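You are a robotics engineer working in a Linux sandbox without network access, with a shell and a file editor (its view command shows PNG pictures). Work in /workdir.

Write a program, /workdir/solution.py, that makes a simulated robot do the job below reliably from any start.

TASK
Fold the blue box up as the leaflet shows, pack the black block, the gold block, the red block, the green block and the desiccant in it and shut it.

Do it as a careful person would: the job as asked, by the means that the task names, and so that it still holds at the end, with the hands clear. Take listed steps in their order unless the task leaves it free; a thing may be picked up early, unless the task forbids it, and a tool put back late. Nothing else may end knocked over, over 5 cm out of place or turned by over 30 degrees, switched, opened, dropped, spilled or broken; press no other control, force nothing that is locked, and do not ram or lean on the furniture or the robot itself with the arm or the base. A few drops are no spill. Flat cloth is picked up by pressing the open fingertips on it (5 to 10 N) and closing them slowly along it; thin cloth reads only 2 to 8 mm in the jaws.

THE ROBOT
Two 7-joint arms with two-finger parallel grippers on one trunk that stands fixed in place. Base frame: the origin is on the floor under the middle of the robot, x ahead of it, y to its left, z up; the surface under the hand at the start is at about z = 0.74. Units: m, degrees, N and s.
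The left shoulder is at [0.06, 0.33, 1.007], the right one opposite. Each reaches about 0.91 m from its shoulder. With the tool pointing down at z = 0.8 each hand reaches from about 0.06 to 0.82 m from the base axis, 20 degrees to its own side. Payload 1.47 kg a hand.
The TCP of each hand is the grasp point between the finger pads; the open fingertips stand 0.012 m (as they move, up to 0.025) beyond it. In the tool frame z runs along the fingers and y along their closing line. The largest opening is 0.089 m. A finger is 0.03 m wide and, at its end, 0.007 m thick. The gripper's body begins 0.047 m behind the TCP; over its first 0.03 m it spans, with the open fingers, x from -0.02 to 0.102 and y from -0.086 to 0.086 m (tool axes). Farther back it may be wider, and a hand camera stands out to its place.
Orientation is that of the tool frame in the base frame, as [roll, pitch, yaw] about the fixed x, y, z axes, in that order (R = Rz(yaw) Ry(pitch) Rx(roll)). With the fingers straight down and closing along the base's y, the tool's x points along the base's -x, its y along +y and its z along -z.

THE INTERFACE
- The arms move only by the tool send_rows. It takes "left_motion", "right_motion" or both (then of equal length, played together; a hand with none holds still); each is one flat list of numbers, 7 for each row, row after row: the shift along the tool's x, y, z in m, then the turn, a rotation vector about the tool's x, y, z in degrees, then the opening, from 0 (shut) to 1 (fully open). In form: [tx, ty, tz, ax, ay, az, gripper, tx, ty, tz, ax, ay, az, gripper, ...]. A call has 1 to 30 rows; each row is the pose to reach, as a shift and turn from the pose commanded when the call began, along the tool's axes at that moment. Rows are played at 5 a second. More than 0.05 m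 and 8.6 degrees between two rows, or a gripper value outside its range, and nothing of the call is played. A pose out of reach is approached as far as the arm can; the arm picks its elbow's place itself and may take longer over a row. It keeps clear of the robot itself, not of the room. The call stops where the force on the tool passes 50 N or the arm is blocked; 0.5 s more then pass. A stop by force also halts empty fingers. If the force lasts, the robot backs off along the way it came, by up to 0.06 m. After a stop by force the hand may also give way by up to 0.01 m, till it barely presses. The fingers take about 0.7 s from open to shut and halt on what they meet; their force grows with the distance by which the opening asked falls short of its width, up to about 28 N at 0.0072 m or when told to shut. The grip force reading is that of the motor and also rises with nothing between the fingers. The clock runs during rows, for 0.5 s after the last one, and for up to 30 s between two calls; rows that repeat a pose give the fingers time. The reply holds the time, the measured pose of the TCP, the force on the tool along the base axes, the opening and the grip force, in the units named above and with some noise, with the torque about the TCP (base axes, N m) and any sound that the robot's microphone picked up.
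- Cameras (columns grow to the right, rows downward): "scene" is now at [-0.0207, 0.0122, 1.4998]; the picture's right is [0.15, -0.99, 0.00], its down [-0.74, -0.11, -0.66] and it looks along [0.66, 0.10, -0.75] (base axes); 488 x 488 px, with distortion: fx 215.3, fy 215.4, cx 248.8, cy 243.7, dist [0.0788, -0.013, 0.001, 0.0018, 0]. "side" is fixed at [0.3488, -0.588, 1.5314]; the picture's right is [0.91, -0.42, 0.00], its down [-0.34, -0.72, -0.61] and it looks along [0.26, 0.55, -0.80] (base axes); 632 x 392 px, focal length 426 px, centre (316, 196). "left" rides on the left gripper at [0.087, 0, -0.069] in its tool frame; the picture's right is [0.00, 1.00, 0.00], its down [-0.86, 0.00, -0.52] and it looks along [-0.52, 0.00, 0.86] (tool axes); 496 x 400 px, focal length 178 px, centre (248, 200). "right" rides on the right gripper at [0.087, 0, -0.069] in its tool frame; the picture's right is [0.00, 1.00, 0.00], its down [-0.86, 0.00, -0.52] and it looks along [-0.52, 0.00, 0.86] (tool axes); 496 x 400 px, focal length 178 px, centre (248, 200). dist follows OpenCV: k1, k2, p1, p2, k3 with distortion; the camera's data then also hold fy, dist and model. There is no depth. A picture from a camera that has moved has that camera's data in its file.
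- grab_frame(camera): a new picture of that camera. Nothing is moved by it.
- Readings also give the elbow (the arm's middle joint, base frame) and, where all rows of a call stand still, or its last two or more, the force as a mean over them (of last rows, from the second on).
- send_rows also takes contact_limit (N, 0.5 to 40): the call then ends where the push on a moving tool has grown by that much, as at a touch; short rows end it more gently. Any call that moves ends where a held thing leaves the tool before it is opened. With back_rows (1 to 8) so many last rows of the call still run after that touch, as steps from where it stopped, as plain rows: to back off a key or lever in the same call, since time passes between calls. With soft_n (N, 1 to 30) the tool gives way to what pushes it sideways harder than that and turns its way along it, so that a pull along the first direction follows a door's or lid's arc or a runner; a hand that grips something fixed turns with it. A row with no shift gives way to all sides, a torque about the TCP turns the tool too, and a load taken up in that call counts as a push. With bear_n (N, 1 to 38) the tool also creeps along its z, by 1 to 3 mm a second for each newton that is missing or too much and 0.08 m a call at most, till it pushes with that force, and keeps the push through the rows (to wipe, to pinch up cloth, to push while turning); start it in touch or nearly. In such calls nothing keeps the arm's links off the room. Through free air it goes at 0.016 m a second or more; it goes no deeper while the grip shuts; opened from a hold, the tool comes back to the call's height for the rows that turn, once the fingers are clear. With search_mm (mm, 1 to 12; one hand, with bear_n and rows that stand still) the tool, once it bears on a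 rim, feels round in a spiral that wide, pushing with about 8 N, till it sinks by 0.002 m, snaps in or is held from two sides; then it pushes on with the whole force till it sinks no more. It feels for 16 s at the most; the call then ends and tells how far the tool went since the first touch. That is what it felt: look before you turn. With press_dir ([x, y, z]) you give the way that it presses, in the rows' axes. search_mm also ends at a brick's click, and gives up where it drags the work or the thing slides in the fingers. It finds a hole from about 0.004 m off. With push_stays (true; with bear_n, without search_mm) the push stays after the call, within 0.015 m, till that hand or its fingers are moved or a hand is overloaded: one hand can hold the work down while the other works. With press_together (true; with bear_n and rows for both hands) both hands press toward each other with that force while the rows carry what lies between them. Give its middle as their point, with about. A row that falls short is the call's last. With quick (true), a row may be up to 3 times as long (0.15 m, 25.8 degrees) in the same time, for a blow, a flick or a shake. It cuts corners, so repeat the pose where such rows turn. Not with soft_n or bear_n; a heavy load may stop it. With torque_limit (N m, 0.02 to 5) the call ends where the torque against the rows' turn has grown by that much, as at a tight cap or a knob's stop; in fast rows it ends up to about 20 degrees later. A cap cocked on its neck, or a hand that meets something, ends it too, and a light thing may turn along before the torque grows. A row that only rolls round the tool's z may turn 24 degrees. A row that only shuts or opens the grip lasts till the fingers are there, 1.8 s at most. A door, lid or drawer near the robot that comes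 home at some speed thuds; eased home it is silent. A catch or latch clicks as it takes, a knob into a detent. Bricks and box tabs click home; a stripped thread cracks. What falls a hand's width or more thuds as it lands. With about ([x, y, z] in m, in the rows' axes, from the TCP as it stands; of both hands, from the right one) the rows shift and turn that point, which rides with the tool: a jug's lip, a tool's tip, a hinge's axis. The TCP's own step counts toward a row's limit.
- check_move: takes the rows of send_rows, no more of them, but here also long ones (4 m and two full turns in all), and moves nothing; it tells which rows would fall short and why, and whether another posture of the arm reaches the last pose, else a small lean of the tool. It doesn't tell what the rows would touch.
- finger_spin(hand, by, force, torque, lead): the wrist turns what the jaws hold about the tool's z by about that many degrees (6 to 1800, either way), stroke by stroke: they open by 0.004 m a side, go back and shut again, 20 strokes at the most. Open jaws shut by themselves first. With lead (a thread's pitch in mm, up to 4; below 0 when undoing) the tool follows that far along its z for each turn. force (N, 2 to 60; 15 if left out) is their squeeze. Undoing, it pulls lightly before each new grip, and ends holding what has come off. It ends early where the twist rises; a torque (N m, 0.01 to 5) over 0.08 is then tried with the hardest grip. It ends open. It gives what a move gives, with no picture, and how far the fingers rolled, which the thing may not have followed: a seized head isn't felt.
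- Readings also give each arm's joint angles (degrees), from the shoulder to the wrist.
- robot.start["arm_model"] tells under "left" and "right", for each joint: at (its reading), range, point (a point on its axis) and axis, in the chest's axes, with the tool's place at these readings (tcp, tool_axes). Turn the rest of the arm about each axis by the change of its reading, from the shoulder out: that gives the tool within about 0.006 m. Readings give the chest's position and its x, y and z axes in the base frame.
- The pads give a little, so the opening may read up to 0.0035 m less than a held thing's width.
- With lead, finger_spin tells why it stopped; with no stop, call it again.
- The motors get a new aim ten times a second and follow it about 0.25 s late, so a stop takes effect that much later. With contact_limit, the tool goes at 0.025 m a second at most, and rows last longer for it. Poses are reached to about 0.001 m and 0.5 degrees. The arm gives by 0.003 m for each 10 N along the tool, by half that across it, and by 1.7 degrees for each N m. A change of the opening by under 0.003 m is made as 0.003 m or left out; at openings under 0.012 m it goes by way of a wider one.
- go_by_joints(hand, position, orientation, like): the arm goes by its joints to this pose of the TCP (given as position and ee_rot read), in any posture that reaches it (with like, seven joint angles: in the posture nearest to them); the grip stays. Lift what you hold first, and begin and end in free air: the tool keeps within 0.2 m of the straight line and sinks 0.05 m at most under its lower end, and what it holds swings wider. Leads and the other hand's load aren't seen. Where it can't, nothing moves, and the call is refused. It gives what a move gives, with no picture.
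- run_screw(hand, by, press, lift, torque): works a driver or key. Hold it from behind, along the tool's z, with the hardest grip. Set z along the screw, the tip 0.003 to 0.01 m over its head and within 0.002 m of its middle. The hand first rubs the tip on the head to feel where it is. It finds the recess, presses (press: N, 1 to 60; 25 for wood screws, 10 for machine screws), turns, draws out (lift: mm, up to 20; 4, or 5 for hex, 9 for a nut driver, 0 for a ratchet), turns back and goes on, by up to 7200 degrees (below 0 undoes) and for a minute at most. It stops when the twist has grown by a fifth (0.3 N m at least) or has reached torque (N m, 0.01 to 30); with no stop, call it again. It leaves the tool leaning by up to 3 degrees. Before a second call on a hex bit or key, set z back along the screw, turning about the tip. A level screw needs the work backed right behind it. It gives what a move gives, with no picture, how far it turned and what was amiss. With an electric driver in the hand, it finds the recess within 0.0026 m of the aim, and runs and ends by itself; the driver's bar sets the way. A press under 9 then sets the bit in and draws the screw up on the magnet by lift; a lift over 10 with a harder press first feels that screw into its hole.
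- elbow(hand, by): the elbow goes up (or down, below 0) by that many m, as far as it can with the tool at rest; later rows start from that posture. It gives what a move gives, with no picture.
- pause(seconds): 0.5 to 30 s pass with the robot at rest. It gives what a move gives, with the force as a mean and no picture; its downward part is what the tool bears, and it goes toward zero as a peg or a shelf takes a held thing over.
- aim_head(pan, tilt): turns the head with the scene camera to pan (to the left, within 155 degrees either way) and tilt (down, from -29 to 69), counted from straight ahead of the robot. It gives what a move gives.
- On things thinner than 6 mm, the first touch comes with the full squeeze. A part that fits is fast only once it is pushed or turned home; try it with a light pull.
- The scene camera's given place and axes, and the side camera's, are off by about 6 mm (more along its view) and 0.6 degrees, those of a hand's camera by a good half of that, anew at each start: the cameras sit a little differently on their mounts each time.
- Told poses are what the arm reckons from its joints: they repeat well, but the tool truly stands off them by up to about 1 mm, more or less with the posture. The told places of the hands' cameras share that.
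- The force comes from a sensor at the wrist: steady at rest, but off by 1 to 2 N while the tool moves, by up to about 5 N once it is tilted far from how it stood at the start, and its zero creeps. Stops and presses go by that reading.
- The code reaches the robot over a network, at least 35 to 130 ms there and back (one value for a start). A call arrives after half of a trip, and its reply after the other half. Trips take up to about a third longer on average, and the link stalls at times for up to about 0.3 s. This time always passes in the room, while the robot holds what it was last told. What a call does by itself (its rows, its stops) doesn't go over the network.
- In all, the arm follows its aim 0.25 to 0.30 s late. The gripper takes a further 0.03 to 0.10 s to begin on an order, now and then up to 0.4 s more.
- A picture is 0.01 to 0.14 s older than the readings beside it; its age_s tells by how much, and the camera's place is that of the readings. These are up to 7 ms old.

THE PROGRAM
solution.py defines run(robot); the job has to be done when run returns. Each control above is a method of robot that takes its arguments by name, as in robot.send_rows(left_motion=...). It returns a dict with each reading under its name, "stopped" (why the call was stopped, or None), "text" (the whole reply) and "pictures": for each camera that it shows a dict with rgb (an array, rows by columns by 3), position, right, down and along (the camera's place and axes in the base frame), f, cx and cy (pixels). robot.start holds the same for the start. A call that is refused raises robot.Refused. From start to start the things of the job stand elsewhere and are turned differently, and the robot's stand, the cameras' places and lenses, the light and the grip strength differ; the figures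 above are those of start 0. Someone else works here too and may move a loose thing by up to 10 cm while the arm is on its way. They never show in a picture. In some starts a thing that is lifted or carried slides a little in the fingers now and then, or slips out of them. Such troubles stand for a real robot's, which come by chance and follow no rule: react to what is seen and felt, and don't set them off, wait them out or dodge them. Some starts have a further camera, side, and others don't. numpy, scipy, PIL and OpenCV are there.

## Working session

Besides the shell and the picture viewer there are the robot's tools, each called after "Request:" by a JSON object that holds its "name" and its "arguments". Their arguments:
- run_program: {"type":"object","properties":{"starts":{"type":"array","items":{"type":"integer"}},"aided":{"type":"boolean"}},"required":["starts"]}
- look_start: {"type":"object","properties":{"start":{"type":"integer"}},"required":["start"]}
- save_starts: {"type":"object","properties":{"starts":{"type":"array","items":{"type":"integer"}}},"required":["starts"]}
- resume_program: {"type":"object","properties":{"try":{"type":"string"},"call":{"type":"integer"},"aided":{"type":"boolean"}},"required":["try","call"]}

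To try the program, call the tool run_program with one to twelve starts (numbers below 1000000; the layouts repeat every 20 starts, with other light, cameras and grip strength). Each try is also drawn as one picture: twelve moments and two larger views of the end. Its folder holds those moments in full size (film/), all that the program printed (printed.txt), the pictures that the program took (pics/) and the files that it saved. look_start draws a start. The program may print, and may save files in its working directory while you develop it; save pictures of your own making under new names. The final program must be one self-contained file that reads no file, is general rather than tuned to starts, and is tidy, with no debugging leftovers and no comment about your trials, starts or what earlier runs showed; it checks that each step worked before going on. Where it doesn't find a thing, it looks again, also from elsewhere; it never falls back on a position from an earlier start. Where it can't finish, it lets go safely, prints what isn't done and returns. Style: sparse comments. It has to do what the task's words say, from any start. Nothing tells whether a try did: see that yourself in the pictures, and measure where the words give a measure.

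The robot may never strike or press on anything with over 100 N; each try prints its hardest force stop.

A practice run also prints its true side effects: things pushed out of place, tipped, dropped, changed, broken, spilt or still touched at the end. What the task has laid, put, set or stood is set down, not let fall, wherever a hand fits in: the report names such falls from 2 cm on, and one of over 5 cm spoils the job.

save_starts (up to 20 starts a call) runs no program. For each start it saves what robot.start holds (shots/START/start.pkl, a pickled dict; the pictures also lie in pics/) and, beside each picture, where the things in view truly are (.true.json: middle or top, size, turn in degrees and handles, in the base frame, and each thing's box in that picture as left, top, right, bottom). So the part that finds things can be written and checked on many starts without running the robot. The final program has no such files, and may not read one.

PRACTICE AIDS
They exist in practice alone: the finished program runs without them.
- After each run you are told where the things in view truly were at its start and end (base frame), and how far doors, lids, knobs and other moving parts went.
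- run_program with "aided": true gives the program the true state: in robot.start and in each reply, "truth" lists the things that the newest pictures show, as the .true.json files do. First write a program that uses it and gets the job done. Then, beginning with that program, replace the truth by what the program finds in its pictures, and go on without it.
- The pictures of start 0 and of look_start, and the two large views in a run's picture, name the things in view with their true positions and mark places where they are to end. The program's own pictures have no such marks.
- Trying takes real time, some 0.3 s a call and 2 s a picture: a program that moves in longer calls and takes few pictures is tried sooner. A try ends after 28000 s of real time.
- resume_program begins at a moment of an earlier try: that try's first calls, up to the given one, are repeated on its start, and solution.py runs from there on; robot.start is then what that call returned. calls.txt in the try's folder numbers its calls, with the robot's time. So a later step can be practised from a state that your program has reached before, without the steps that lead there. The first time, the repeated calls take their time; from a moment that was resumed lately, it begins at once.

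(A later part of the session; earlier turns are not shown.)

```bash
cd /workdir && ls && cat core.py dev.py steps.py st.py mk.sh last.sh
```

```text
__pycache__
core.py
dev.py
last.sh
lay.py
lib0.py
mk.sh
mont.py
pics
rect.py
runs
shots
solution.py
st.py
start0
steps.py
v
import re
import numpy as np
import cv2
from scipy.spatial.transform import Rotation as Rot

HANDS = ('left', 'right')
OTHER = {'left': 'right', 'right': 'left'}
X, Y, Z = np.eye(3)
STROKE = 88.8


class Failed(Exception):
    pass


def vec(*a):
    return np.array(a, float)


def cos(a):
    return np.cos(np.radians(a))


def sin(a):
    return np.sin(np.radians(a))


def wrap(a, period=360.):
    return (a + period / 2) % period - period / 2


def turn(axis, deg):
    return Rot.from_rotvec(np.radians(deg) * np.asarray(axis, float)).as_matrix()


def tool(cam, lean=0., toward=0.):
    """Fingers down, camera at azimuth cam, wrist leaning toward an azimuth."""
    return turn(vec(-sin(toward), cos(toward), 0), lean) @ turn(Z, cam) @ np.diag([1., -1, -1])


def tip_length(g):
    """How far the fingertips stand beyond the TCP at an opening."""
    return np.sqrt(52.5 ** 2 - (44.4 * g - 9.7) ** 2) - 27.4


def pad(point, R, g, side):
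    """Way point that puts the end of the pad on the given side at a point."""
    y = R[:, 1] * np.sign(R[:, 1] @ side)
    return np.asarray(point, float) - y * g * STROKE / 2, R, g


class Arms:
    """Moves the fingertips through way points (tip, axes, opening), in mm in a movable frame."""

    def __init__(self, robot):
        self.robot, self.last = robot, robot.start
        self.origin, self.axes = np.zeros(3), np.eye(3)
        self.aim = {h: self.measured(h) for h in HANDS}
        self.grip = {h: min(1., self.width(h) / STROKE) for h in HANDS}
        self.zero = {h: np.zeros(3) for h in HANDS}

    def take(self, reply):
        self.last = reply

    def measured(self, h):
        return (1000 * np.array(self.last[h + '_position']),
                Rot.from_euler('xyz', self.last[h + '_ee_rot'], degrees=True).as_matrix())

    def width(self, h):
        return 1000 * self.last[h + '_width']

    def force(self, h):
        return self.axes.T @ (np.array(self.last[h + '_ft_force']) - self.zero[h])

    def tare(self, h):
        """In free air: take the pose as read for the pose commanded, and zero the force."""
        self.aim[h] = self.measured(h)
        self.zero[h] = np.array(self.last[h + '_ft_force'])

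    def way(self, h, measured=False):
        p, R = self.measured(h) if measured else self.aim[h]
        return self.axes.T @ (p + R[:, 2] * tip_length(self.grip[h]) - self.origin), self.axes.T @ R, self.grip[h]

    def tip(self, h):
        return self.way(h, True)[0]

    def poses(self, ways, step, twist):
        paths = {}
        for h, points in ways.items():
            path = [self.way(h)]
            for w in [points] if isinstance(points, tuple) else points:
                w = tuple(w) + (None,) * (3 - len(w))
                w = [old if new is None else new for new, old in zip(w, path[-1])]
                path.append((np.asarray(w[0], float), w[1], w[2]))
            paths[h] = path
        count = max(map(len, paths.values()))
        out = {h: [] for h in paths}
        for i in range(1, count):
            legs = {h: (p[min(i - 1, len(p) - 1)], p[min(i, len(p) - 1)]) for h, p in paths.items()}
            spin = {h: Rot.from_matrix(a[1].T @ b[1]).as_rotvec() for h, (a, b) in legs.items()}
            n = max(max(np.linalg.norm(b[0] - a[0]) / step, np.degrees(np.linalg.norm(spin[h])) / twist,
                        abs(b[2] - a[2]) / 0.25) for h, (a, b) in legs.items())
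            n = max(1, int(np.ceil(n - 1e-6)))
            for h, (a, b) in legs.items():
                for t in np.arange(1, n + 1) / n:
                    R = a[1] @ Rot.from_rotvec(spin[h] * t).as_matrix()
                    g = a[2] + (b[2] - a[2]) * t
                    p = a[0] + (b[0] - a[0]) * t - R[:, 2] * tip_length(g)
                    out[h].append((self.origin + self.axes @ p, self.axes @ R, g))
        return out

    def rows(self, h, poses):
        p0, R0 = self.aim[h]
        return [float(x) for p, R, g in poses for x in
                (*R0.T @ (p - p0) / 1000, *Rot.from_matrix(R0.T @ R).as_rotvec(degrees=True), np.clip(g, 0, 1))]

    def go(self, step=35., twist=8., rest=0, **args):
        """True if the whole way was played."""
        poses = self.poses({h: args.pop(h) for h in HANDS if h in args}, step, twist)
        poses = {h: p + p[-1:] * rest for h, p in poses.items()}
        for i in range(0, max(map(len, poses.values())), 20):
            part = {h: p[i:i + 20] for h, p in poses.items()}
            self.take(self.robot.send_rows(**{h + '_motion': self.rows(h, p) for h, p in part.items()}, **args))
            stop = self.last['stopped']
            for h, p in part.items():
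                self.aim[h], self.grip[h] = p[-1][:2], p[-1][2]
                if stop:
                    row = re.search(r'row (\d+)', stop)
                    self.grip[h] = p[min(len(p), int(row.group(1))) - 1][2] if row else p[-1][2]
                    self.aim[h] = self.measured(h)
            if stop:
                return False
        return True

    def shift(self, h, by, g=None, **args):
        return self.go(**{h: (self.way(h)[0] + by, None, g)}, **args)

    def wait(self, seconds=0.5):
        self.take(self.robot.pause(seconds=seconds))

    def press(self, h, point, R, force=25., bias=(0, 0, 0)):
        """Bears down on the card at a point with shut fingers, with no sideways drag but bias."""
        low = 15 * abs(R[2, 0]) + 5 * abs(R[2, 1])
        point = np.asarray(point, float) + Z * low
        self.go(**{h: (point + Z * 8, R, 0.)}, rest=1)
        self.tare(h)
        self.go(**{h: (point - Z * 2, R, 0.)}, step=5, rest=1)
        for goal in (0.6 * force,) + (force,) * 5:
            f = self.force(h) + np.asarray(bias) * goal / force
            more = goal - f[2]
            drag = f * (1 + max(more, 0) / max(f[2], 8.))
            if goal == force and abs(more) < 2.5 and np.hypot(*f[:2]) < 2.5:
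                break
            self.shift(h, vec(*np.clip(0.7 * drag[:2], -8, 8), -np.clip(more / 2.2, -5, 5)), rest=1)

_log = open('log.txt', 'w')
def print(*a): _log.write(' '.join(str(x) for x in a)+'\n'); _log.flush()
def fm(a): return '['+' '.join('%.0f' % x if abs(x) >= 20 else '%.1f' % x for x in a)+']'

class Dev(Arms):
    def __init__(s, robot):
        s.T = {}; super().__init__(robot); s.note(robot.start)
    def note(s, o):
        for t in o.get('truth') or []: s.T[t['name'].replace('blue box ', '')] = dict(t, t=s.last['time'])
    def take(s, o):
        s.last = o; s.note(o)
        odd = [l[:260] for l in o['text'].split('\n') if not l.startswith(('time', 'left_', 'right_', 'chest', 'head', 'left joints', 'right joints', 'stops so far')) and 'as much as was asked' not in l]
        if odd: print('   !!', o['time'], odd)
    def truth(s):
        b = s.T['blue box']; s.origin = np.array([b['centre'][0], b['centre'][1], 0.74])*1000
        s.axes = turn(Z, b['yaw']-180)
    def ang(s, n): return s.T[n]['now']
    def show(s, tag, hands=HANDS):
        t = '%5.1f %-8s' % (s.last['time'], tag)
        for h in hands:
            t += ' %s%s F%s' % (h[0], fm(s.tip(h)), fm(s.force(h))) + (' w%.0f' % s.width(h) if s.width(h) > .5 else '')
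        ab = lambda n: n.replace('right ', 'N').replace('left ', 'F').replace('front ear', 'fe').replace('back ear', 'be').replace('side', 's').replace('front wall', 'FW').replace('wall top', 'WT').replace('inner wall', 'IW').replace('back wall', 'BW').replace('lid wing', 'w').replace('lid flap', 'flap')
        A = {ab(n): v['now'] for n, v in s.T.items() if 'now' in v and v['t'] == s.last['time']}
        b = s.T.get('blue box')
        print(t, ' '.join('%s=%.0f' % a for a in sorted(A.items()) if abs(a[1]) > 1.5), '|', fm(s.axes.T@(np.array(b['centre'])*1000-s.origin)), '%.0f' % wrap(b['yaw']-180-np.degrees(np.arctan2(s.axes[1, 0], s.axes[0, 0]))), 't%s' % b['tilt'] if b.get('tilt') else '', '' if b['t'] == s.last['time'] else '(old)')
    def snap(s, *cams):
        for c in cams: s.note(s.robot.grab_frame(camera=c))

def release(A, h, up=90):
    A.go(**{h: (A.tip(h) + Z * 2,)}, step=4)
    A.shift(h, Z * up)


class Flap:
    """A panel that lies flat beyond a crease, worked by the pad of one hand's outer finger."""

    def __init__(self, A, h, hinge, out, length, R):
        self.A, self.h, self.hinge, self.out, self.length, self.R = A, h, np.array(hinge, float), out, length, R

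    def at(self, r, z, g=1., lean=0., side=1):
        R = turn(np.cross(Z, self.out), lean) @ self.R
        return pad(self.hinge + self.out * r + Z * z, R, g, self.out * side)

    def go(self, way, **args):
        return self.A.go(**{self.h: way}, **args)

    def where(self, measured=True):
        tip, R, g = self.A.way(self.h, measured)
        p = 2 * tip - pad(tip, R, g, self.out)[0] - self.hinge
        return vec(p @ self.out, p[2])

    def force(self):
        f = self.A.force(self.h)
        return vec(f @ self.out, f[2])

    def lift(self, push, to, follow=0.3):
        L = self.length
        self.go([self.at(L + 8, 40), self.at(L + 8, 7)], rest=1)
        self.A.tare(self.h)
        self.go([self.at(L + 8, -0.5), self.at(L, -0.5), self.at(L - 0.7 * push, -0.5)], step=3)
        print('  edge', fm(self.where()), fm(self.force()))
        self.hinge += self.out * (self.where()[0] - L)
        best, out = 0., []
        for _ in range(14):
            p, aim = self.where(), self.where(False)
            angle = np.degrees(np.arctan2(p[1] - 1, p[0]))
            along = vec(cos(angle), sin(angle))
            axial = self.force() @ along
            out.append('%.0f:%.0f,%.1f' % (angle, axial, self.force() @ vec(sin(angle), -cos(angle))))
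            out[-1] += str([self.A.T[k]['now'] for k in getattr(self, 'names', ())] or '')
            if axial < 0.3 * push:
                break
            best = angle
            if angle > to - 2:
                break
            aim = aim - along * np.clip(0.6 * (push - axial), -3, 3)
            self.go([self.at(*turn(Z, a)[:2, :2] @ aim, 1., -follow * max(0, angle + a - 12)) for a in (2, 4, 6)], step=8)
        print('  lift', *out)
        return best

    def fold(self, rest, over, look=lambda t: None):
        L = self.length
        below = min(11., L * sin(rest) - 3)
        def edge(a, lead, g=1.):
            return self.at(L * cos(a) + 1.5 * sin(a) - lead, L * sin(a) - below, g)
        def poke(a):
            return self.at((L - below) * cos(a) + 1.5 * sin(a), 1.5 + (L - below) * sin(a) - 1.5 * cos(a), 0.35)
        self.go([self.at(L * cos(rest) + 10, self.where()[1]), edge(rest, -10), edge(rest, 0)], step=8); look('rel')
        self.go([edge(rest, 5)] + [edge(a, np.interp(a, (40, 80), (5, 2)), np.interp(a, (40, 75), (1, .35)))
                                   for a in np.arange(rest + 5, 86, 5)], step=6); look('85')
        if over > 90:
            self.go([poke(a) for a in np.linspace(95, over, 9)], step=6, rest=1); look('over')
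            self.go([poke(a) for a in np.linspace(over, 70, 8)], step=8); look('back')


def sides(A, over=145):
    A.go(left=((120, 150, 150), tool(180), 1), right=((-100, -150, 150), tool(180), 0))
    A.go(left=((120, 120, 120), tool(270)), right=((-60, -50, 100), tool(90)))
    A.press('right', (-40, 0, 3), tool(90, 25, 190), 28, bias=X * -4); A.show('press'); A.truth()
    F = Flap(A, 'left', (81.5, 0, 0), X, 48, tool(-90, 4, 0))
    a = F.lift(13, 42)
    F.fold(0.55 * (a - 13), over, lambda t: None); A.shift('left', Z * 70)
    release(A, 'right'); A.show('far'); A.truth()
    A.go(left=((40, 120, 120), tool(0, 30, 80), 0), right=((-100, -50, 100), tool(90), 1))
    A.press('left', (30, 20, 3), tool(0, 30, 80), 28, bias=X * 4); A.show('press'); A.truth()
    F = Flap(A, 'right', (-81.5, -5, 0), -X, 48, tool(90, 4, 180))
    a = F.lift(13, 42)
    F.fold(0.55 * (a - 13), over, lambda t: None); A.shift('right', Z * 70)
    release(A, 'left'); A.show('near'); A.truth()


def sweep(hinge, flat, inward, R, angle, radius, z):
    """Where shut fingers touch the outer face of a panel that is turned by an angle from flat toward inward."""
    d = flat * cos(angle) + inward * sin(angle)
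    m = flat * sin(angle) - inward * cos(angle)
    reach = 15 * abs(m @ R[:, 0]) + 6.7 * abs(m @ R[:, 1]) + max(0., 20 * m @ R[:, 2])
    return np.linalg.solve([d, m, Z], [radius + d @ hinge, 1.5 + reach + m @ hinge, z]), R, 0.


def ears(A, end, over=150, side=72):
    worker, holder = ('left', 'right') if end > 0 else ('right', 'left')
    R = tool(0)
    A.go(**{worker: ((-110, end * 150, 110), R, 0), holder: ((-10, -end * 100, 110), tool(0, 25, -90 * end), 0)})
    A.press(holder, (-10, -end * 30, 3), tool(0, 25, -90 * end), 12); A.show('press'); A.truth()
    for s in (-1, 1):
        hinge = vec(s * 81.5, 84.5 if end > 0 else -83.5, 1.5)
        inward = vec(-s * sin(side), 0, cos(side))
        at = lambda a: sweep(hinge, Y * end, inward, R, a, 36, 28)
        p = at(-12)[0]
        A.go(**{worker: [(p + Z * 60, R, 0), at(-12)]})
        A.go(**{worker: [at(a) for a in np.arange(0, over + 1, 12.)]}, step=12, rest=1)
        A.go(**{worker: [at(a) for a in np.linspace(over, over / 2 - 12, 6)]}, step=12)
        A.shift(worker, Z * 60); A.show('free', [worker])
    release(A, holder); A.truth()


def front(A):
    names = ('front wall', 'wall top', 'inner wall', 'right side', 'left side', 'right front ear', 'left front ear')
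    def sh(t): print('%5.1f' % A.last['time'], t, fm(A.tip('left')), fm(A.force('left')), 'w%.0f' % A.width('left'), *['%.0f' % A.T[k]['now'] if k in A.T and A.T[k]['t'] == A.last['time'] else '-' for k in names])
    A.go(left=((0, 150, 110), tool(0), 1), right=((0, -100, 110), tool(0, 30, -90), 0))
    A.press('right', (0, -50, 3), tool(0, 30, -90), 26, bias=Y * -3); A.truth()
    F = Flap(A, 'left', (0, 136, 0), Y, 54.5, tool(0, 4, 90))
    a = F.lift(9, 55, 0.55); sh('lift')
    F.fold(15, 0)
    F.R = tool(0)
    F.go([F.at(1.5, 40, .3), F.at(1.5, 30, .3), F.at(1.5, 30, 0)], step=8, rest=2); sh('grip')
    F.hinge -= Y * 49.5
    F.go([F.at(49.5 * cos(a) + 1.5, 25 + 49.5 * sin(a), 0) for a in range(15, 91, 5)], step=6); sh('up')
    A.shift('left', vec(0, 0, 0), 1.); A.shift('left', vec(0, 10, 50), 1.); sh('free')
    return sh


def roll(A, sh, tilt=70):
    A.truth()
    F = Flap(A, 'left', (0, 86.5, 0), Y, 54.5, tool(0))
    A.go(left=[F.at(75, 120, 0, 30), F.at(75, 65, 0, 30)], rest=1); A.tare('left'); sh('behind')
    def pose(wall, a, slack=0.):
        top = vec(49.5 * cos(wall), 1.5 + 49.5 * sin(wall))
        d, n = vec(-sin(a), cos(a)), vec(cos(a), sin(a))
        r, z = top + (40 * d if a <= 90 else vec(-7, 0) + 33 * d) + 1.5 * n
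        lean = np.interp(a, (90, 140), (30, 0))
        w = (top[0] + 1.5 + slack - r) * cos(lean) + (z - top[1]) * sin(lean)
        return F.at(r, z, np.interp(a, (30, 60), (0, 1)) * w / STROKE, lean, -1)
    F.go([F.at(50, 72, 0, 30), pose(60, 0), pose(tilt, 15), pose(tilt, 30)], step=8); sh('a30')
    for a in (45, 60, 70, 80, 85):
        F.go([pose(tilt, a - 5, 8), pose(tilt, a, 8)], step=6); sh('a%d' % a)
    for w in np.linspace(tilt, 90, 5)[1:]:
        F.go(pose(w, 85), step=6); sh('w%d' % w)
    for a in range(95, 181, 10):
        F.go([pose(90, a - 5), pose(90, a)], step=6); sh('a%d' % a)
        if A.force('left')[2] > 15: return
    A.go(left=(vec(0, 83, 18), None, 0), rest=3); sh('squeeze')
    A.go(left=(vec(0, 83, 18), None, .5), rest=3); sh('open')

def run(robot):
    A = Dev(robot); A.truth(); A.show('start')
    sides(A)
    A.go(right=((-100, -100, 120), tool(0), 0))
    ears(A, 1, 84); ears(A, -1, 156)
    sh = front(A)
    roll(A, sh)
    A.snap('right', 'left', 'side'); A.show('end')
#!/bin/bash
cd /workdir; cat core.py dev.py steps.py st.py > solution.py; python3 -m py_compile solution.py && echo built
#!/bin/bash
# usage: last.sh [cols] [scale]
d=$(ls -d runs/* | tail -1); echo $d; cat $d/log.txt 2>/dev/null || cat $d/*/log.txt; f=$(ls $d/pics/*.png | grep -v /000); [ -n "$f" ] && python3 mont.py v/a.png ${1:-4} ${2:-0.8} $f
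```

View /workdir/start0/pics/000_scene.png

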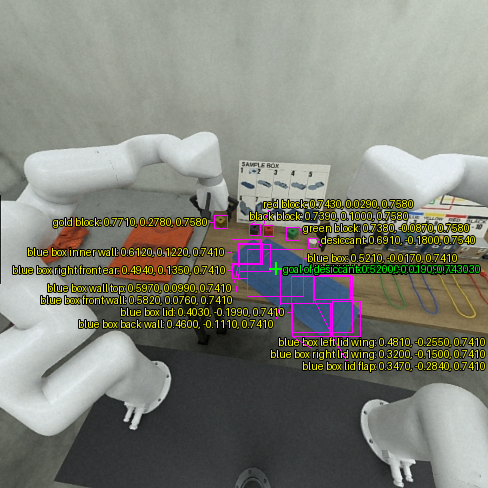

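View /workdir/start0/pics/000_side.png

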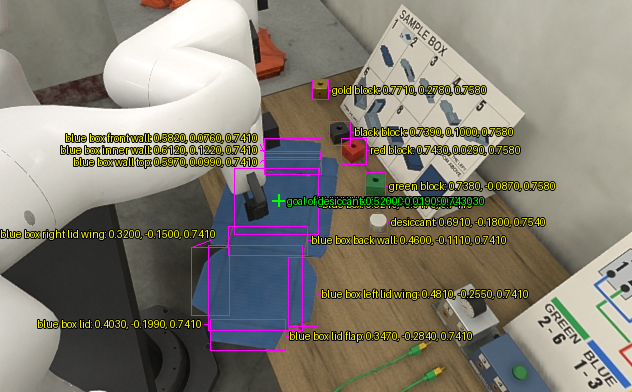

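```bash
cd /workdir && ls runs v pics | head -100; cat runs/025_start12/log.txt; cat runs/026_start12/log.txt; cat runs/025_start12/printed.txt | head -20; ls runs/025_start12 runs/025_start12/pics
```

```text
pics:

runs:
002_start3
003_start3
004_start10
005_start10
006_start10
007_start10
008_start10
009_start10
010_start10
011_start10
012_start10
013_start10
014_start10
015_start10
016_start8
017_start8
018_start12
019_start12
020_start12
021_start12
022_start12
023_start12
024_start12
025_start12
026_start12

v:
a.png
all.png
b.png
195.9 start    l[0.3 89 81] F[1.4 3.4 -4.5] w3 r[0.6 -50 4.7] F[-2.8 -1.8 26] BW=2 FW=85 Fbe=74 Ffe=87 Fs=64 IW=-6 Nbe=75 Nfe=87 WT=10 | [0.0 0.0 4.0] 0 t2 
198.3 open [0.1 87 77] [-0.0 0.2 -0.2] w89 [43.8, 35.7, 1.7, 64.2, 75.3, 73.9]
199.4 free [-0.0 98 122] [0.0 -0.2 0.0] w89 [42.1, 34.4, 1.7, 64.7, 64.2, 75.3, None]
201.4 behind [0.3 156 70] [0.0 0.0 0.0] w0 [42.1, 34.4, 1.7, 64.7, 64.2, None, 73.9]
203.2 (40, 78) [-0.5 126 78] [-0.4 0.3 -0.5] w0 [51.8, 37.1, 1.7, None, 64.2, 75.3, 73.9]
204.4 (25, 86) [-0.5 112 86] [-0.3 0.7 -0.6] w0 [59.2, 38.0, 1.9, None, 64.2, 75.3, 73.9]
205.6 (10, 90) [-0.1 96 90] [-0.2 0.8 -0.3] w0 [66.2, 42.1, 2.3, None, 64.1, 77.8, 77.6]
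206.7 a0 [-0.1 88 90] [-0.3 0.7 0.0] w0 [69.9, 43.9, 2.7, None, 64.1, 79.7, 79.6]
207.9 a15 [-0.3 77 90] [0.2 0.8 0.6] w0 [74.5, 46.3, 3.4, None, 64.1, 84.6, 84.8]
209.1 a30 [-0.5 67 86] [0.1 1.0 0.3] w0 [79.1, 49.5, 4.4, None, 64.1, 91.3, 91.5]
210.3 a45 [0.4 70 74] [0.2 0.1 2.4] w27 [79.5, 57.7, 6.7, None, 65.2, 97.9, 98.1]
212.2 a60 [0.1 75 60] [0.1 0.5 3.2] w54 [82.8, 62.3, 8.5, None, 68.2, 107.0, 107.3]
213.5 a75 [0.5 70 52] [-0.0 -1.4 6.0] w55 [89.2, 63.6, 9.5, None, 71.9, 118.9, 119.2]
215.4 a90 [1.1 65 45] [-0.2 -3.3 9.5] w54 [95.5, 64.7, 10.6, None, 77.7, 131.5, 131.9]
216.7 a105 [1.3 64 48] [-5.6 -0.7 21] w48 [96.3, 63.9, 13.1, None, 79.1, 133.8, 134.2]
218.6 a120 [1.7 63 51] [-10.8 -1.0 34] w43 [95.5, 61.3, 19.4, None, 80.0, 134.6, 135.0]
219.8 a135 [1.8 62 53] [-17.7 -1.9 46] w38 [95.7, 52.0, 32.3, None, 80.7, 135.2, 135.5]
   !! 220.8 ['stopped in row 2 (left hand): the force on the tool passed its limit at 55 N (the readings are from after the stop); the commanded pose is now the measured one']
220.8 a150 [4.5 62 57] [0.4 -0.2 5.9] w28 [94.8, 60.7, 19.9, None, 80.3, 130.1, 130.0]
   !! 222.8 ['stopped in row 7 (left hand): the force on the tool passed its limit at 58 N (the readings are from after the stop); the commanded pose is now the measured one']
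222.8 a165 [5.5 61 57] [-0.2 -0.9 4.5] w23 [94.3, 59.9, 22.2, None, 80.9, 128.9, 128.9]
   !! 224.8 ['stopped in row 8 (left hand): the force on the tool passed its limit at 56 N (the readings are from after the stop); the commanded pose is now the measured one']
224.8 a180 [6.7 58 58] [-2.2 -1.1 6.9] w4 [91.6, 61.6, 21.6, 80.2, None, 123.9, 123.8]
   !! 225.9 ['stopped in row 3 (left hand): the force on the tool passed its limit at 50 N (the readings are from after the stop); the commanded pose is now the measured one']
225.9 squeeze [9.2 64 57] [-1.0 0.3 3.8] w0 [90.9, 66.6, 18.0, None, 83.8, 110.9, 110.7]
227.6 open [2.3 82 20.0] [2.0 -0.5 6.3] w48 [89.9, 95.2, 54.1, None, 89.9, 90.7, 90.8]
227.6 end      l[2.3 82 20.0] F[2.0 -0.5 6.3] w48 r[2.9 -50 5.2] F[-0.5 -0.0 1.4] FW=90 Fbe=74 Ffe=91 Fs=90 IW=54 Nbe=74 Nfe=91 WT=95 | [-1.3 3.9 1.0] 1  
  0.0 start    l[-132 153 276] F[0.0 0.0 0.0] w89 r[-61 -176 224] F[0.0 0.0 0.0] w89  | [0.0 0.0 1.0] 0  
 14.9 press    l[119 119 120] F[-0.1 0.2 0.1] w89 r[-41 0.0 4.1] F[2.1 -1.4 28]  | [-1.1 0.9 1.0] 0  
  edge [46 3.3] [13.5 -0.2]
  lift 3:14,0.9 7:12,2.2 12:12,3.5 17:11,4.3 24:11,4.7 29:12,4.5 35:12,4.4 40:12,5.3
 44.3 far      l[81 0.0 107] F[-0.0 0.1 0.1] w32 r[-45 -1.5 96] F[0.2 0.1 -0.2] Fs=69 | [-4.1 0.6 1.0] 1  
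 55.7 press    l[33 19.5 5.0] F[-5.3 0.2 27] r[-101 -50 100] F[0.1 -0.3 0.0] w89 Fs=69 | [2.0 0.1 1.0] -1  
  edge [47 0.1] [12.6 4.8]
  lift -1:13,-5.0 0:11,0.0 4:12,1.7 9:13,2.7 13:12,3.8 17:13,4.8 24:14,4.8 30:14,5.1 36:14,5.5 45:15,5.5
 86.3 near     l[35 21 98] F[-0.4 -0.5 -0.4] r[-79 -5.4 107] F[-0.2 -0.0 0.2] w31 Fs=69 Ns=69 | [5.0 0.4 1.0] 1  
 97.2 press    l[-111 151 110] F[-0.3 0.1 -0.5] r[-9.7 -30 3.7] F[-0.3 -0.7 10.3] Fs=69 Ns=69 | [0.0 0.0 1.0] 0  
103.9 free     l[-92 127 88] F[-0.3 0.3 -0.5] Fs=69 Nfe=44 Ns=69 | [0.0 0.0 1.0] 0  
111.5 free     l[91 128 88] F[0.1 0.0 -0.9] Ffe=44 Fs=69 Ns=69 | [0.0 0.0 1.0] 0  
122.9 press    l[-9.4 30 4.7] F[-1.0 1.0 13.1] r[-110 -151 110] F[0.0 0.0 -0.1] Ffe=44 Fs=69 Nfe=44 Ns=69 | [0.0 0.0 1.0] 0  
131.2 free     r[-63 -114 89] F[-0.3 -0.3 -0.4] Ffe=44 Fs=69 Nbe=77 Nfe=44 Ns=64 | [0.0 0.0 1.0] 0  
140.4 free     r[62 -113 89] F[-0.1 -0.1 -0.2] Fbe=77 Ffe=44 Fs=63 Nfe=44 Ns=64 | [0.0 0.0 1.0] 0  
  edge [53 1.2] [6.1 3.6]
  lift 0:6,-3.6 4:9,0.6 8:8,1.3 15:10,1.4 20:9,1.9 25:10,2.6 30:10,3.8 36:9,3.9 41:8,3.8 49:9,3.3 55:8,3.1
169.6 lift [0.7 123 29] [-0.6 7.1 4.8] w89 -0 37 20 - 63 44 44
178.7 grip [0.8 137 30] [1.4 1.8 0.4] w3 4 74 13 - 63 44 44
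182.7 up [0.7 90 76] [0.7 5.2 3.4] w3 83 16 -8 - 54 85 85
186.9 free [0.7 96 124] [0.3 0.2 -0.6] w89 38 37 2 56 56 52 -
188.9 behind [0.2 162 64] [0.0 0.0 0.0] w0 38 37 2 56 56 - 52
192.2 a30 [0.5 85 84] [0.1 2.0 1.2] w0 69 52 4 - 56 84 84
193.4 a45 [0.6 86 74] [0.4 0.7 2.5] w24 71 58 6 - 60 89 89
194.6 a60 [1.6 89 61] [-1.1 1.1 6.3] w49 76 61 9 - 63 98 98
195.6 a70 [1.9 85 57] [-0.8 0.0 9.2] w49 80 64 9 - 64 106 106
197.2 a80 [2.6 81 52] [-1.0 -1.5 12.2] w48 84 67 9 - 67 116 116
198.2 a85 [2.5 79 50] [-0.5 -2.4 13.1] w47 86 68 9 - 69 121 121
199.2 w75 [2.6 75 50] [1.4 -0.4 9.0] w39 88 68 9 - 71 125 125
200.0 w80 [2.6 72 50] [2.8 1.0 5.7] w39 91 68 9 - 73 129 130
200.8 w85 [2.1 69 49] [1.4 2.9 5.0] w39 94 67 8 - 74 133 133
201.8 w90 [2.1 66 49] [1.3 4.1 3.6] w39 98 63 8 - 76 135 135
202.9 a95 [2.1 66 49] [-5.2 7.0 15.4] w38 98 63 8 - 76 135 135
202.9 end      l[2.1 66 49] F[-5.2 7.0 15.4] w38 r[1.7 -50 3.4] F[-2.0 -0.9 28] FW=98 Fbe=77 Ffe=136 Fs=76 IW=8 Nbe=77 Nfe=135 WT=63 | [0.0 0.0 1.0] 0  
runs/025_start12:
calls.txt
film
film.png
log.txt
pics
printed.txt
solution.py

runs/025_start12/pics:
156_right.json
156_right.png
171_right.json
171_right.png
175_right.json
175_right.png
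179_right.json
179_right.png
185_side.json
185_side.png
186_right.json
186_right.png
187_left.json
187_left.png
```

```bash
cd /workdir && cat lay.py rect.py mont.py; python3 lay.py; cat shots/12/pics/000_scene.true.json | head -150
```

```text
import json,glob,pickle,numpy as np
for s in range(20):
    T={}
    for f in glob.glob(f'shots/{s}/pics/*.true.json'):
        for t in json.load(open(f))['things']: T[t['name']]=t
    b=T['blue box']; a=np.radians(b['yaw']-180); R=np.array([[np.cos(a),np.sin(a)],[-np.sin(a),np.cos(a)]])
    o=np.array(b['centre'][:2]); out='%2d box %4.0f %4.0f yaw %3.0f |'%(s,*(o*1000),b['yaw']-180 if b['yaw']>0 else b['yaw']+180)
    for n in ('black block','gold block','red block','green block','desiccant'):
        if n in T:
            p=np.array(T[n]['centre'][:2]); l=R@(p-o)*1000; out+=' %s(%3.0f,%4.0f;%3.0f,%4.0f)'%(n[:2],*(p*1000),*l)
    print(out, [n for n in T if 'box' not in n and 'block' not in n and n!='desiccant'])
st=pickle.load(open('shots/0/start.pkl','rb'))
print(st.keys()); print(json.dumps(st['arm_model'],default=lambda a:np.round(a,4).tolist()))
import json,cv2,numpy as np,glob
def load(f):
    c=json.load(open(f[:-4]+'.json')); c['rgb']=cv2.imread(f)[:,:,::-1].copy(); return c
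def proj(c,P):
    d=P-np.array(c['position']); x=d@np.array(c['right']); y=d@np.array(c['down']); z=d@np.array(c['along'])
    x=x/z;y=y/z
    if 'dist' in c:
        k1,k2,p1,p2,k3=c['dist']; r=x*x+y*y; s=1+k1*r+k2*r*r+k3*r**3
        x,y=x*s+2*p1*x*y+p2*(r+2*x*x),y*s+p1*(r+2*y*y)+2*p2*x*y
    return np.stack([c['cx']+c['f']*x,c['cy']+c.get('fy',c['f'])*y],-1)
def rect(c,o,yaw,ur,vr,z,s):
    a=np.radians(yaw); U=np.array([np.cos(a),np.sin(a),0]);V=np.array([-np.sin(a),np.cos(a),0])
    v,u=np.meshgrid(np.arange(vr[0],vr[1],1/s),np.arange(ur[0],ur[1],1/s))
    P=np.array([o[0],o[1],z])+(u[...,None]*U+v[...,None]*V)/1000
    q=proj(c,P).astype(np.float32)-0.5
    im=cv2.remap(c['rgb'],q[...,0],q[...,1],cv2.INTER_CUBIC)[:,:,::-1].copy()
    for k in range(-400,400,20):
        x=int((k-vr[0])*s);y=int((k-ur[0])*s)
        if 0<=x<im.shape[1]: cv2.putText(im,str(k),(x-12,12),0,0.35,(0,255,255),1)
        if 0<=y<im.shape[0]: cv2.putText(im,str(k),(0,y+4),0,0.35,(0,255,255),1)
        for j in range(-400,400,20):
            yy=int((j-ur[0])*s)
            if 0<=x<im.shape[1] and 0<=yy<im.shape[0]: cv2.circle(im,(x,yy),1,(0,255,255),-1)
    return im
if __name__=='__main__':
    a=rect(load('runs/003_start3/pics/006_left.png'),(0.4105,0.049),-23,(-145,110),(-100,215),0.743,3)
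    b=rect(load('runs/003_start3/pics/008_left.png'),(0.4105,0.049),-23,(-145,110),(-350,-35),0.743,3)
    cv2.imwrite('v/a.png',np.hstack([b,a]))
import sys,cv2,numpy as np,glob
def mont(files,out,cols=3,sc=1.0,rot=False):
    ims=[]
    for f in files:
        im=cv2.imread(f)
        if rot: im=im[::-1,::-1].copy()
        im=cv2.resize(im,None,fx=sc,fy=sc,interpolation=cv2.INTER_CUBIC)
        cv2.putText(im,f.split('/')[-1][:-4],(5,18),0,0.6,(0,0,255),2); ims.append(im)
    h=max(i.shape[0] for i in ims); w=max(i.shape[1] for i in ims)
    ims=[cv2.copyMakeBorder(i,0,h-i.shape[0],0,w-i.shape[1],0) for i in ims]
    while len(ims)%cols: ims.append(np.zeros_like(ims[0]))
    cv2.imwrite(out,np.vstack([np.hstack(ims[r:r+cols]) for r in range(0,len(ims),cols)]))
if __name__=='__main__':
    mont(sys.argv[4:],sys.argv[1],int(sys.argv[2]),float(sys.argv[3]))
 0 box  521  -17 yaw -33 | bl(739, 100;119, 217) go(771, 278; 49, 384) re(743,  29;161, 159) gr(738, -87;220,  59) de(691,-180;231, -44) []
 1 box  372  158 yaw  -2 | bl(627, 390;247, 241) go(587,  58;218, -92) re(538, 341;160, 189) gr(584, -19;218,-169) de(578, -96;215,-247) ['folded orange shirt']
 2 box  479 -141 yaw  -1 | bl(626,  98;143, 242) go(653,  12;171, 156) re(689, -64;209,  81) gr(659,-206;181, -62) de(738,-330;262,-184) []
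 3 box  410   49 yaw -23 | bl(599, 310; 72, 314) go(586, 229; 92, 234) re(638,-222;316,-160) gr(593, -60;211, -29) de(583,   4;177,  26) []
 4 box  564  -11 yaw -13 | bl(782, 258;152, 311) go(787, 107;191, 165) re(795,  27;217,  89) gr(787, -62;229,   0) de(786,-203;260,-137) ['green air line', 'green air plug']
 5 box  476  200 yaw -14 | bl(640,  52;195,-104) go(628, 136;163, -25) re(659, 326;147, 167) gr(644, -15;215,-168) de(615,-115;211,-272) ['blue air plug', 'green air line', 'green air plug']
 6 box  506  -86 yaw  -4 | bl(696, 237;167, 335) go(676, 106;156, 203) re(690, -49;181,  50) gr(673,-130;170, -32) de(663,-277;170,-180) ['folded orange shirt']
 7 box  430   -3 yaw -21 | bl(580, 226; 58, 268) go(632,  47;171, 119) re(635, 152;136, 218) gr(645, -73;226,  12) de(599,-242;243,-163) []
 8 box  415   79 yaw  -4 | bl(720, 317;288, 259) go(627, 192;204, 128) re(629, -72;224,-136) gr(634,  87;218,  23) de(578,-148;178,-215) []
 9 box  576  147 yaw -10 | bl(795, 248;198, 137) go(733, 114;160,  -5) re(762,-262;254,-370) gr(721,  15;166,-105) de(741,-127;210,-241) ['green air plug', 'green air line']
10 box  460   15 yaw -11 | bl(695, 240;188, 266) go(617, 202;118, 214) re(639,-275;231,-251) gr(642, -90;199, -68) de(627,  78;152,  94) []
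11 box  411  -61 yaw -24 | bl(625, 131;117, 262) go(636,   9;177, 155) re(627,-303;296,-133) gr(637,-115;228,  43) de(596,-231;238, -80) []
12 box  525   58 yaw  -5 | bl(732, 325;183, 284) go(730, 235;189, 194) re(747,  68;220,  29) gr(732,-123;222,-162) de(752, -53;236, -91) []
13 box  434  -59 yaw  16 | bl(633, 175;256, 170) go(629,  89;228,  89) re(636, -21;205, -19) gr(633,-107;178,-101) de(642,-295;135,-284) ['green air plug']
14 box  507   53 yaw -14 | bl(773, 323;193, 326) go(696, 101;172,  92) re(708,  22;203,  19) gr(708,-211;259,-208) de(668, -81;189, -91) []
15 box  582   46 yaw  -8 | bl(802, 330;178, 312) go(803, 139;206, 123) re(771,   8;192, -11) gr(770, -65;202, -84) de(722,-139;164,-164) []
16 box  417   90 yaw -10 | bl(786, 303;326, 274) go(619, 245;172, 188) re(644, 173;209, 121) gr(628, -26;228, -78) de(558,-171;184,-233) []
17 box  594   75 yaw -16 | bl(801, 211;161, 188) go(792, 107;182,  85) re(793,   9;209,  -9) gr(789, -62;225, -78) de(779,-177;247,-191) []
18 box  497   -4 yaw  12 | bl(670, 124;196,  89) go(695,  24;199, -14) re(700, -67;185,-104) gr(693,-258;139,-289) de(703,-139;173,-175) []
19 box  526   65 yaw -12 | bl(716, 178;162, 150) go(713,-179;234,-200) re(789, 192;231, 179) gr(740, -52;234, -70) de(632,-298;179,-333) ['folded orange shirt']
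dict_keys(['stopped', 'text', 'time', 'left_position', 'left_ee_rot', 'left_ft_force', 'left_moment', 'left_width', 'left_gripper_force', 'left_joint angles', 'left_elbow', 'right_position', 'right_ee_rot', 'right_ft_force', 'right_moment', 'right_width', 'right_gripper_force', 'right_joint angles', 'right_elbow', 'chest position', 'chest axes', 'head pan, tilt', 'pictures', 'arm_model'])
{"left": {"at": [123.13, -38.45, -91.3, 102.26, -39.16, 79.62, -140.17], "range": [[-175.0, 175.0], [-116.0, 118.0], [-175.0, 175.0], [-3.0, 181.0], [-175.0, 175.0], [-95.0, 178.0], [-175.0, 175.0]], "point": [[0.06, 0.33, 0.0], [0.06, 0.33, 0.0], [0.1596, 0.4826, 0.2294], [0.2041, 0.4547, 0.2287], [0.5025, 0.2696, 0.2261], [0.5025, 0.2696, 0.2261], [0.5608, 0.2209, 0.1291]], "axis": [[0.0, 0.0, -1.0], [0.8374, -0.5466, 0.0], [-0.3399, -0.5208, -0.7831], [0.4089, 0.668, -0.6217], [-0.7554, 0.63, 0.1801], [0.6404, 0.7681, -0.0007], [0.0004, 0.0006, 1.0]], "slides": [false, false, false, false, false, false, false], "tcp": [0.5608, 0.2208, -0.0207], "tool_axes": [[-1.0, -0.0002, 0.0004], [-0.0002, 1.0, -0.0006], [-0.0004, -0.0006, -1.0]]}, "right": {"at": [81.24, -28.48, -49.04, 123.13, -21.74, 77.26, -139.14], "range": [[-175.0, 175.0], [-116.0, 118.0], [-175.0, 175.0], [-3.0, 181.0], [-175.0, 175.0], [-95.0, 178.0], [-175.0, 175.0]], "point": [[0.06, -0.33, 0.0], [0.06, -0.33, 0.0], [0.0387, -0.4681, 0.2575], [0.0825, -0.4442, 0.2739], [0.366, -0.237, 0.2694], [0.366, -0.237, 0.2694], [0.4237, -0.1873, 0.1725]], "axis": [[0.0, 0.0, 1.0], [-0.9883, 0.1523, 0.0], [-0.0726, -0.4713, 0.879], [-0.5468, 0.7558, 0.3602], [0.7382, 0.6382, -0.2186], [-0.6542, 0.7563, -0.0014], [0.0024, 0.0002, -1.0]], "slides": [false, false, false, false, false, false, false], "tcp": [0.424, -0.1872, 0.0227], "tool_axes":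 [[-1.0, 0.0, -0.0024], [0.0, 1.0, 0.0002], [0.0024, 0.0002, -1.0]]}}
{"time_s": 0.0, "things": [{"name": "blue box", "centre": [0.525, 0.058, 0.741], "size": [0.163, 0.173, 0.003], "yaw": 175.0, "tilt": 0, "foot_top_z": [0.74, 0.743], "box": [246, 277, 295, 320]}, {"name": "black block", "centre": [0.732, 0.325, 0.758], "size": [0.042, 0.042, 0.036], "yaw": 167.0, "tilt": 0, "foot_top_z": [0.74, 0.776]}, {"name": "blue box inside", "top": [0.525, 0.057, 0.743], "size": [0.136, 0.136], "yaw": 175.0}, {"name": "gold block", "centre": [0.73, 0.235, 0.758], "size": [0.042, 0.042, 0.036], "yaw": -101.0, "tilt": 0, "foot_top_z": [0.74, 0.776], "box": [242, 249, 250, 261]}, {"name": "red block", "centre": [0.747, 0.068, 0.758], "size": [0.042, 0.042, 0.036], "yaw": -102.0, "tilt": 0, "foot_top_z": [0.74, 0.776], "box": [271, 252, 283, 264]}, {"name": "green block", "centre": [0.732, -0.123, 0.758], "size": [0.042, 0.042, 0.036], "yaw": 12.0, "tilt": 0, "foot_top_z": [0.74, 0.776]}, {"name": "desiccant", "centre": [0.752, -0.053, 0.754], "size": [0.036, 0.036, 0.028], "yaw": -65.0, "tilt": 0, "foot_top_z": [0.74, 0.768], "box": [297, 258, 305, 267]}, {"name": "blue box right lid wing", "centre": [0.41, -0.153, 0.741], "handles": [[0.395, -0.163, 0.741]], "moves": "turns", "axis": [0.09, 1.0, 0.0], "pivot": [0.429, -0.152, 0.741], "now": 0.0, "shut_open": [90.0, 0.0], "box": [302, 324, 345, 348]}, {"name": "blue box lid", "centre": [0.506, -0.158, 0.741], "moves": "turns", "axis": [-1.0, 0.09, 0.0], "pivot": [0.513, -0.077, 0.741], "now": 0.0, "shut_open": [90.0, 0.0], "box": [300, 292, 347, 339]}, {"name": "blue box right back ear", "centre": [0.409, -0.043, 0.741], "handles": [[0.412, -0.064, 0.741]], "moves": "turns", "axis": [-1.0, 0.09, 0.0], "pivot": [0.411, -0.015, 0.741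], "now": 0.0, "shut_open": [90.0, 0.0], "box": [284, 321, 301, 335]}, {"name": "blue box back wall", "centre": [0.515, -0.053, 0.741], "moves": "turns", "axis": [-1.0, 0.09, 0.0], "pivot": [0.517, -0.028, 0.741], "now": -0.0, "shut_open": [90.0, 0.0], "box": [287, 288, 307, 325]}, {"name": "blue box lid flap", "centre": [0.497, -0.259, 0.741], "handles": [[0.496, -0.272, 0.741]], "moves": "turns", "axis": [-1.0, 0.09, 0.0], "pivot": [0.498, -0.239, 0.741], "now": 0.0, "shut_open": [90.0, 0.0], "box": [345, 304, 359, 339]}, {"name": "blue box left lid wing", "centre": [0.601, -0.17, 0.741], "handles": [[0.614, -0.182, 0.741]], "moves": "turns", "axis": [-0.09, -1.0, 0.0], "pivot": [0.582, -0.165, 0.741], "now": 0.0, "shut_open": [90.0, 0.0], "box": [307, 288, 344, 302]}, {"name": "blue box right front ear", "centre": [0.429, 0.18, 0.741], "handles": [[0.435, 0.202, 0.741]], "moves": "turns", "axis": [1.0, -0.09, 0.0], "pivot": [0.426, 0.15, 0.741], "now": -0.0, "shut_open": [90.0, 0.0], "box": [230, 303, 246, 317]}, {"name": "blue box left back ear", "centre": [0.621, -0.061, 0.741], "handles": [[0.609, -0.081, 0.741]], "moves": "turns", "axis": [-1.0, 0.09, 0.0], "pivot": [0.624, -0.034, 0.741], "now": 0.0, "shut_open": [90.0, 0.0], "box": [294, 280, 308, 291]}, {"name": "blue box right side", "centre": [0.419, 0.068, 0.741], "moves": "turns", "axis": [0.09, 1.0, 0.0], "pivot": [0.444, 0.065, 0.741], "now": 0.0, "shut_open": [90.0, 0.0], "box": [242, 307, 287, 332]}]}
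```

```bash
cd /workdir && python3 mont.py v/a.png 3 1.0 runs/025_start12/pics/{156_right,171_right,175_right,179_right,186_right,185_side}.png; ls runs/00[23]*/pics; cat runs/026_start12/calls.txt | tail -50 | cut -c1-100
```

```text
runs/002_start3/pics:
000_left.json
000_left.png
000_right.json
000_right.png
000_scene.json
000_scene.png
000_side.json
000_side.png
014_left.json
014_left.png

runs/003_start3/pics:
000_left.json
000_left.png
000_right.json
000_right.png
000_scene.json
000_scene.png
000_side.json
000_side.png
004_left.json
004_left.png
006_left.json
006_left.png
008_left.json
008_left.png
011_left.json
011_left.png
014_left.json
014_left.png
017_left.json
017_left.png
019_left.json
019_left.png
021_left.json
021_left.png
024_left.json
024_left.png
026_left.json
026_left.png
77 130.2 s send_rows
78 131.2 s send_rows
79 133.4 s send_rows
80 137.0 s send_rows
81 139.3 s send_rows
82 140.4 s send_rows
83 141.6 s send_rows
84 142.9 s send_rows
85 144.3 s send_rows
86 145.9 s send_rows
87 147.3 s send_rows
88 148.3 s send_rows
89 149.4 s send_rows
90 150.5 s send_rows
91 151.5 s send_rows
92 152.5 s send_rows
93 153.5 s send_rows
94 155.0 s send_rows
95 157.4 s send_rows
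96 158.6 s send_rows
97 159.8 s send_rows
98 161.0 s send_rows
99 162.2 s send_rows
100 163.5 s send_rows
101 164.7 s send_rows
102 165.9 s send_rows
103 167.2 s send_rows
104 168.4 s send_rows
105 169.6 s send_rows
106 173.0 s send_rows
107 176.6 s send_rows
108 178.7 s send_rows
109 182.7 s send_rows
110 185.1 s send_rows
111 186.9 s send_rows
112 188.9 s send_rows
113 192.2 s send_rows
114 193.4 s send_rows
115 194.6 s send_rows
116 195.6 s send_rows
117 197.2 s send_rows
118 198.2 s send_rows
119 199.2 s send_rows
120 200.0 s send_rows
121 200.8 s send_rows
122 201.8 s send_rows
123 202.9 s send_rows
124 202.9 s grab_frame
125 203.0 s grab_frame
126 203.1 s grab_frame
```

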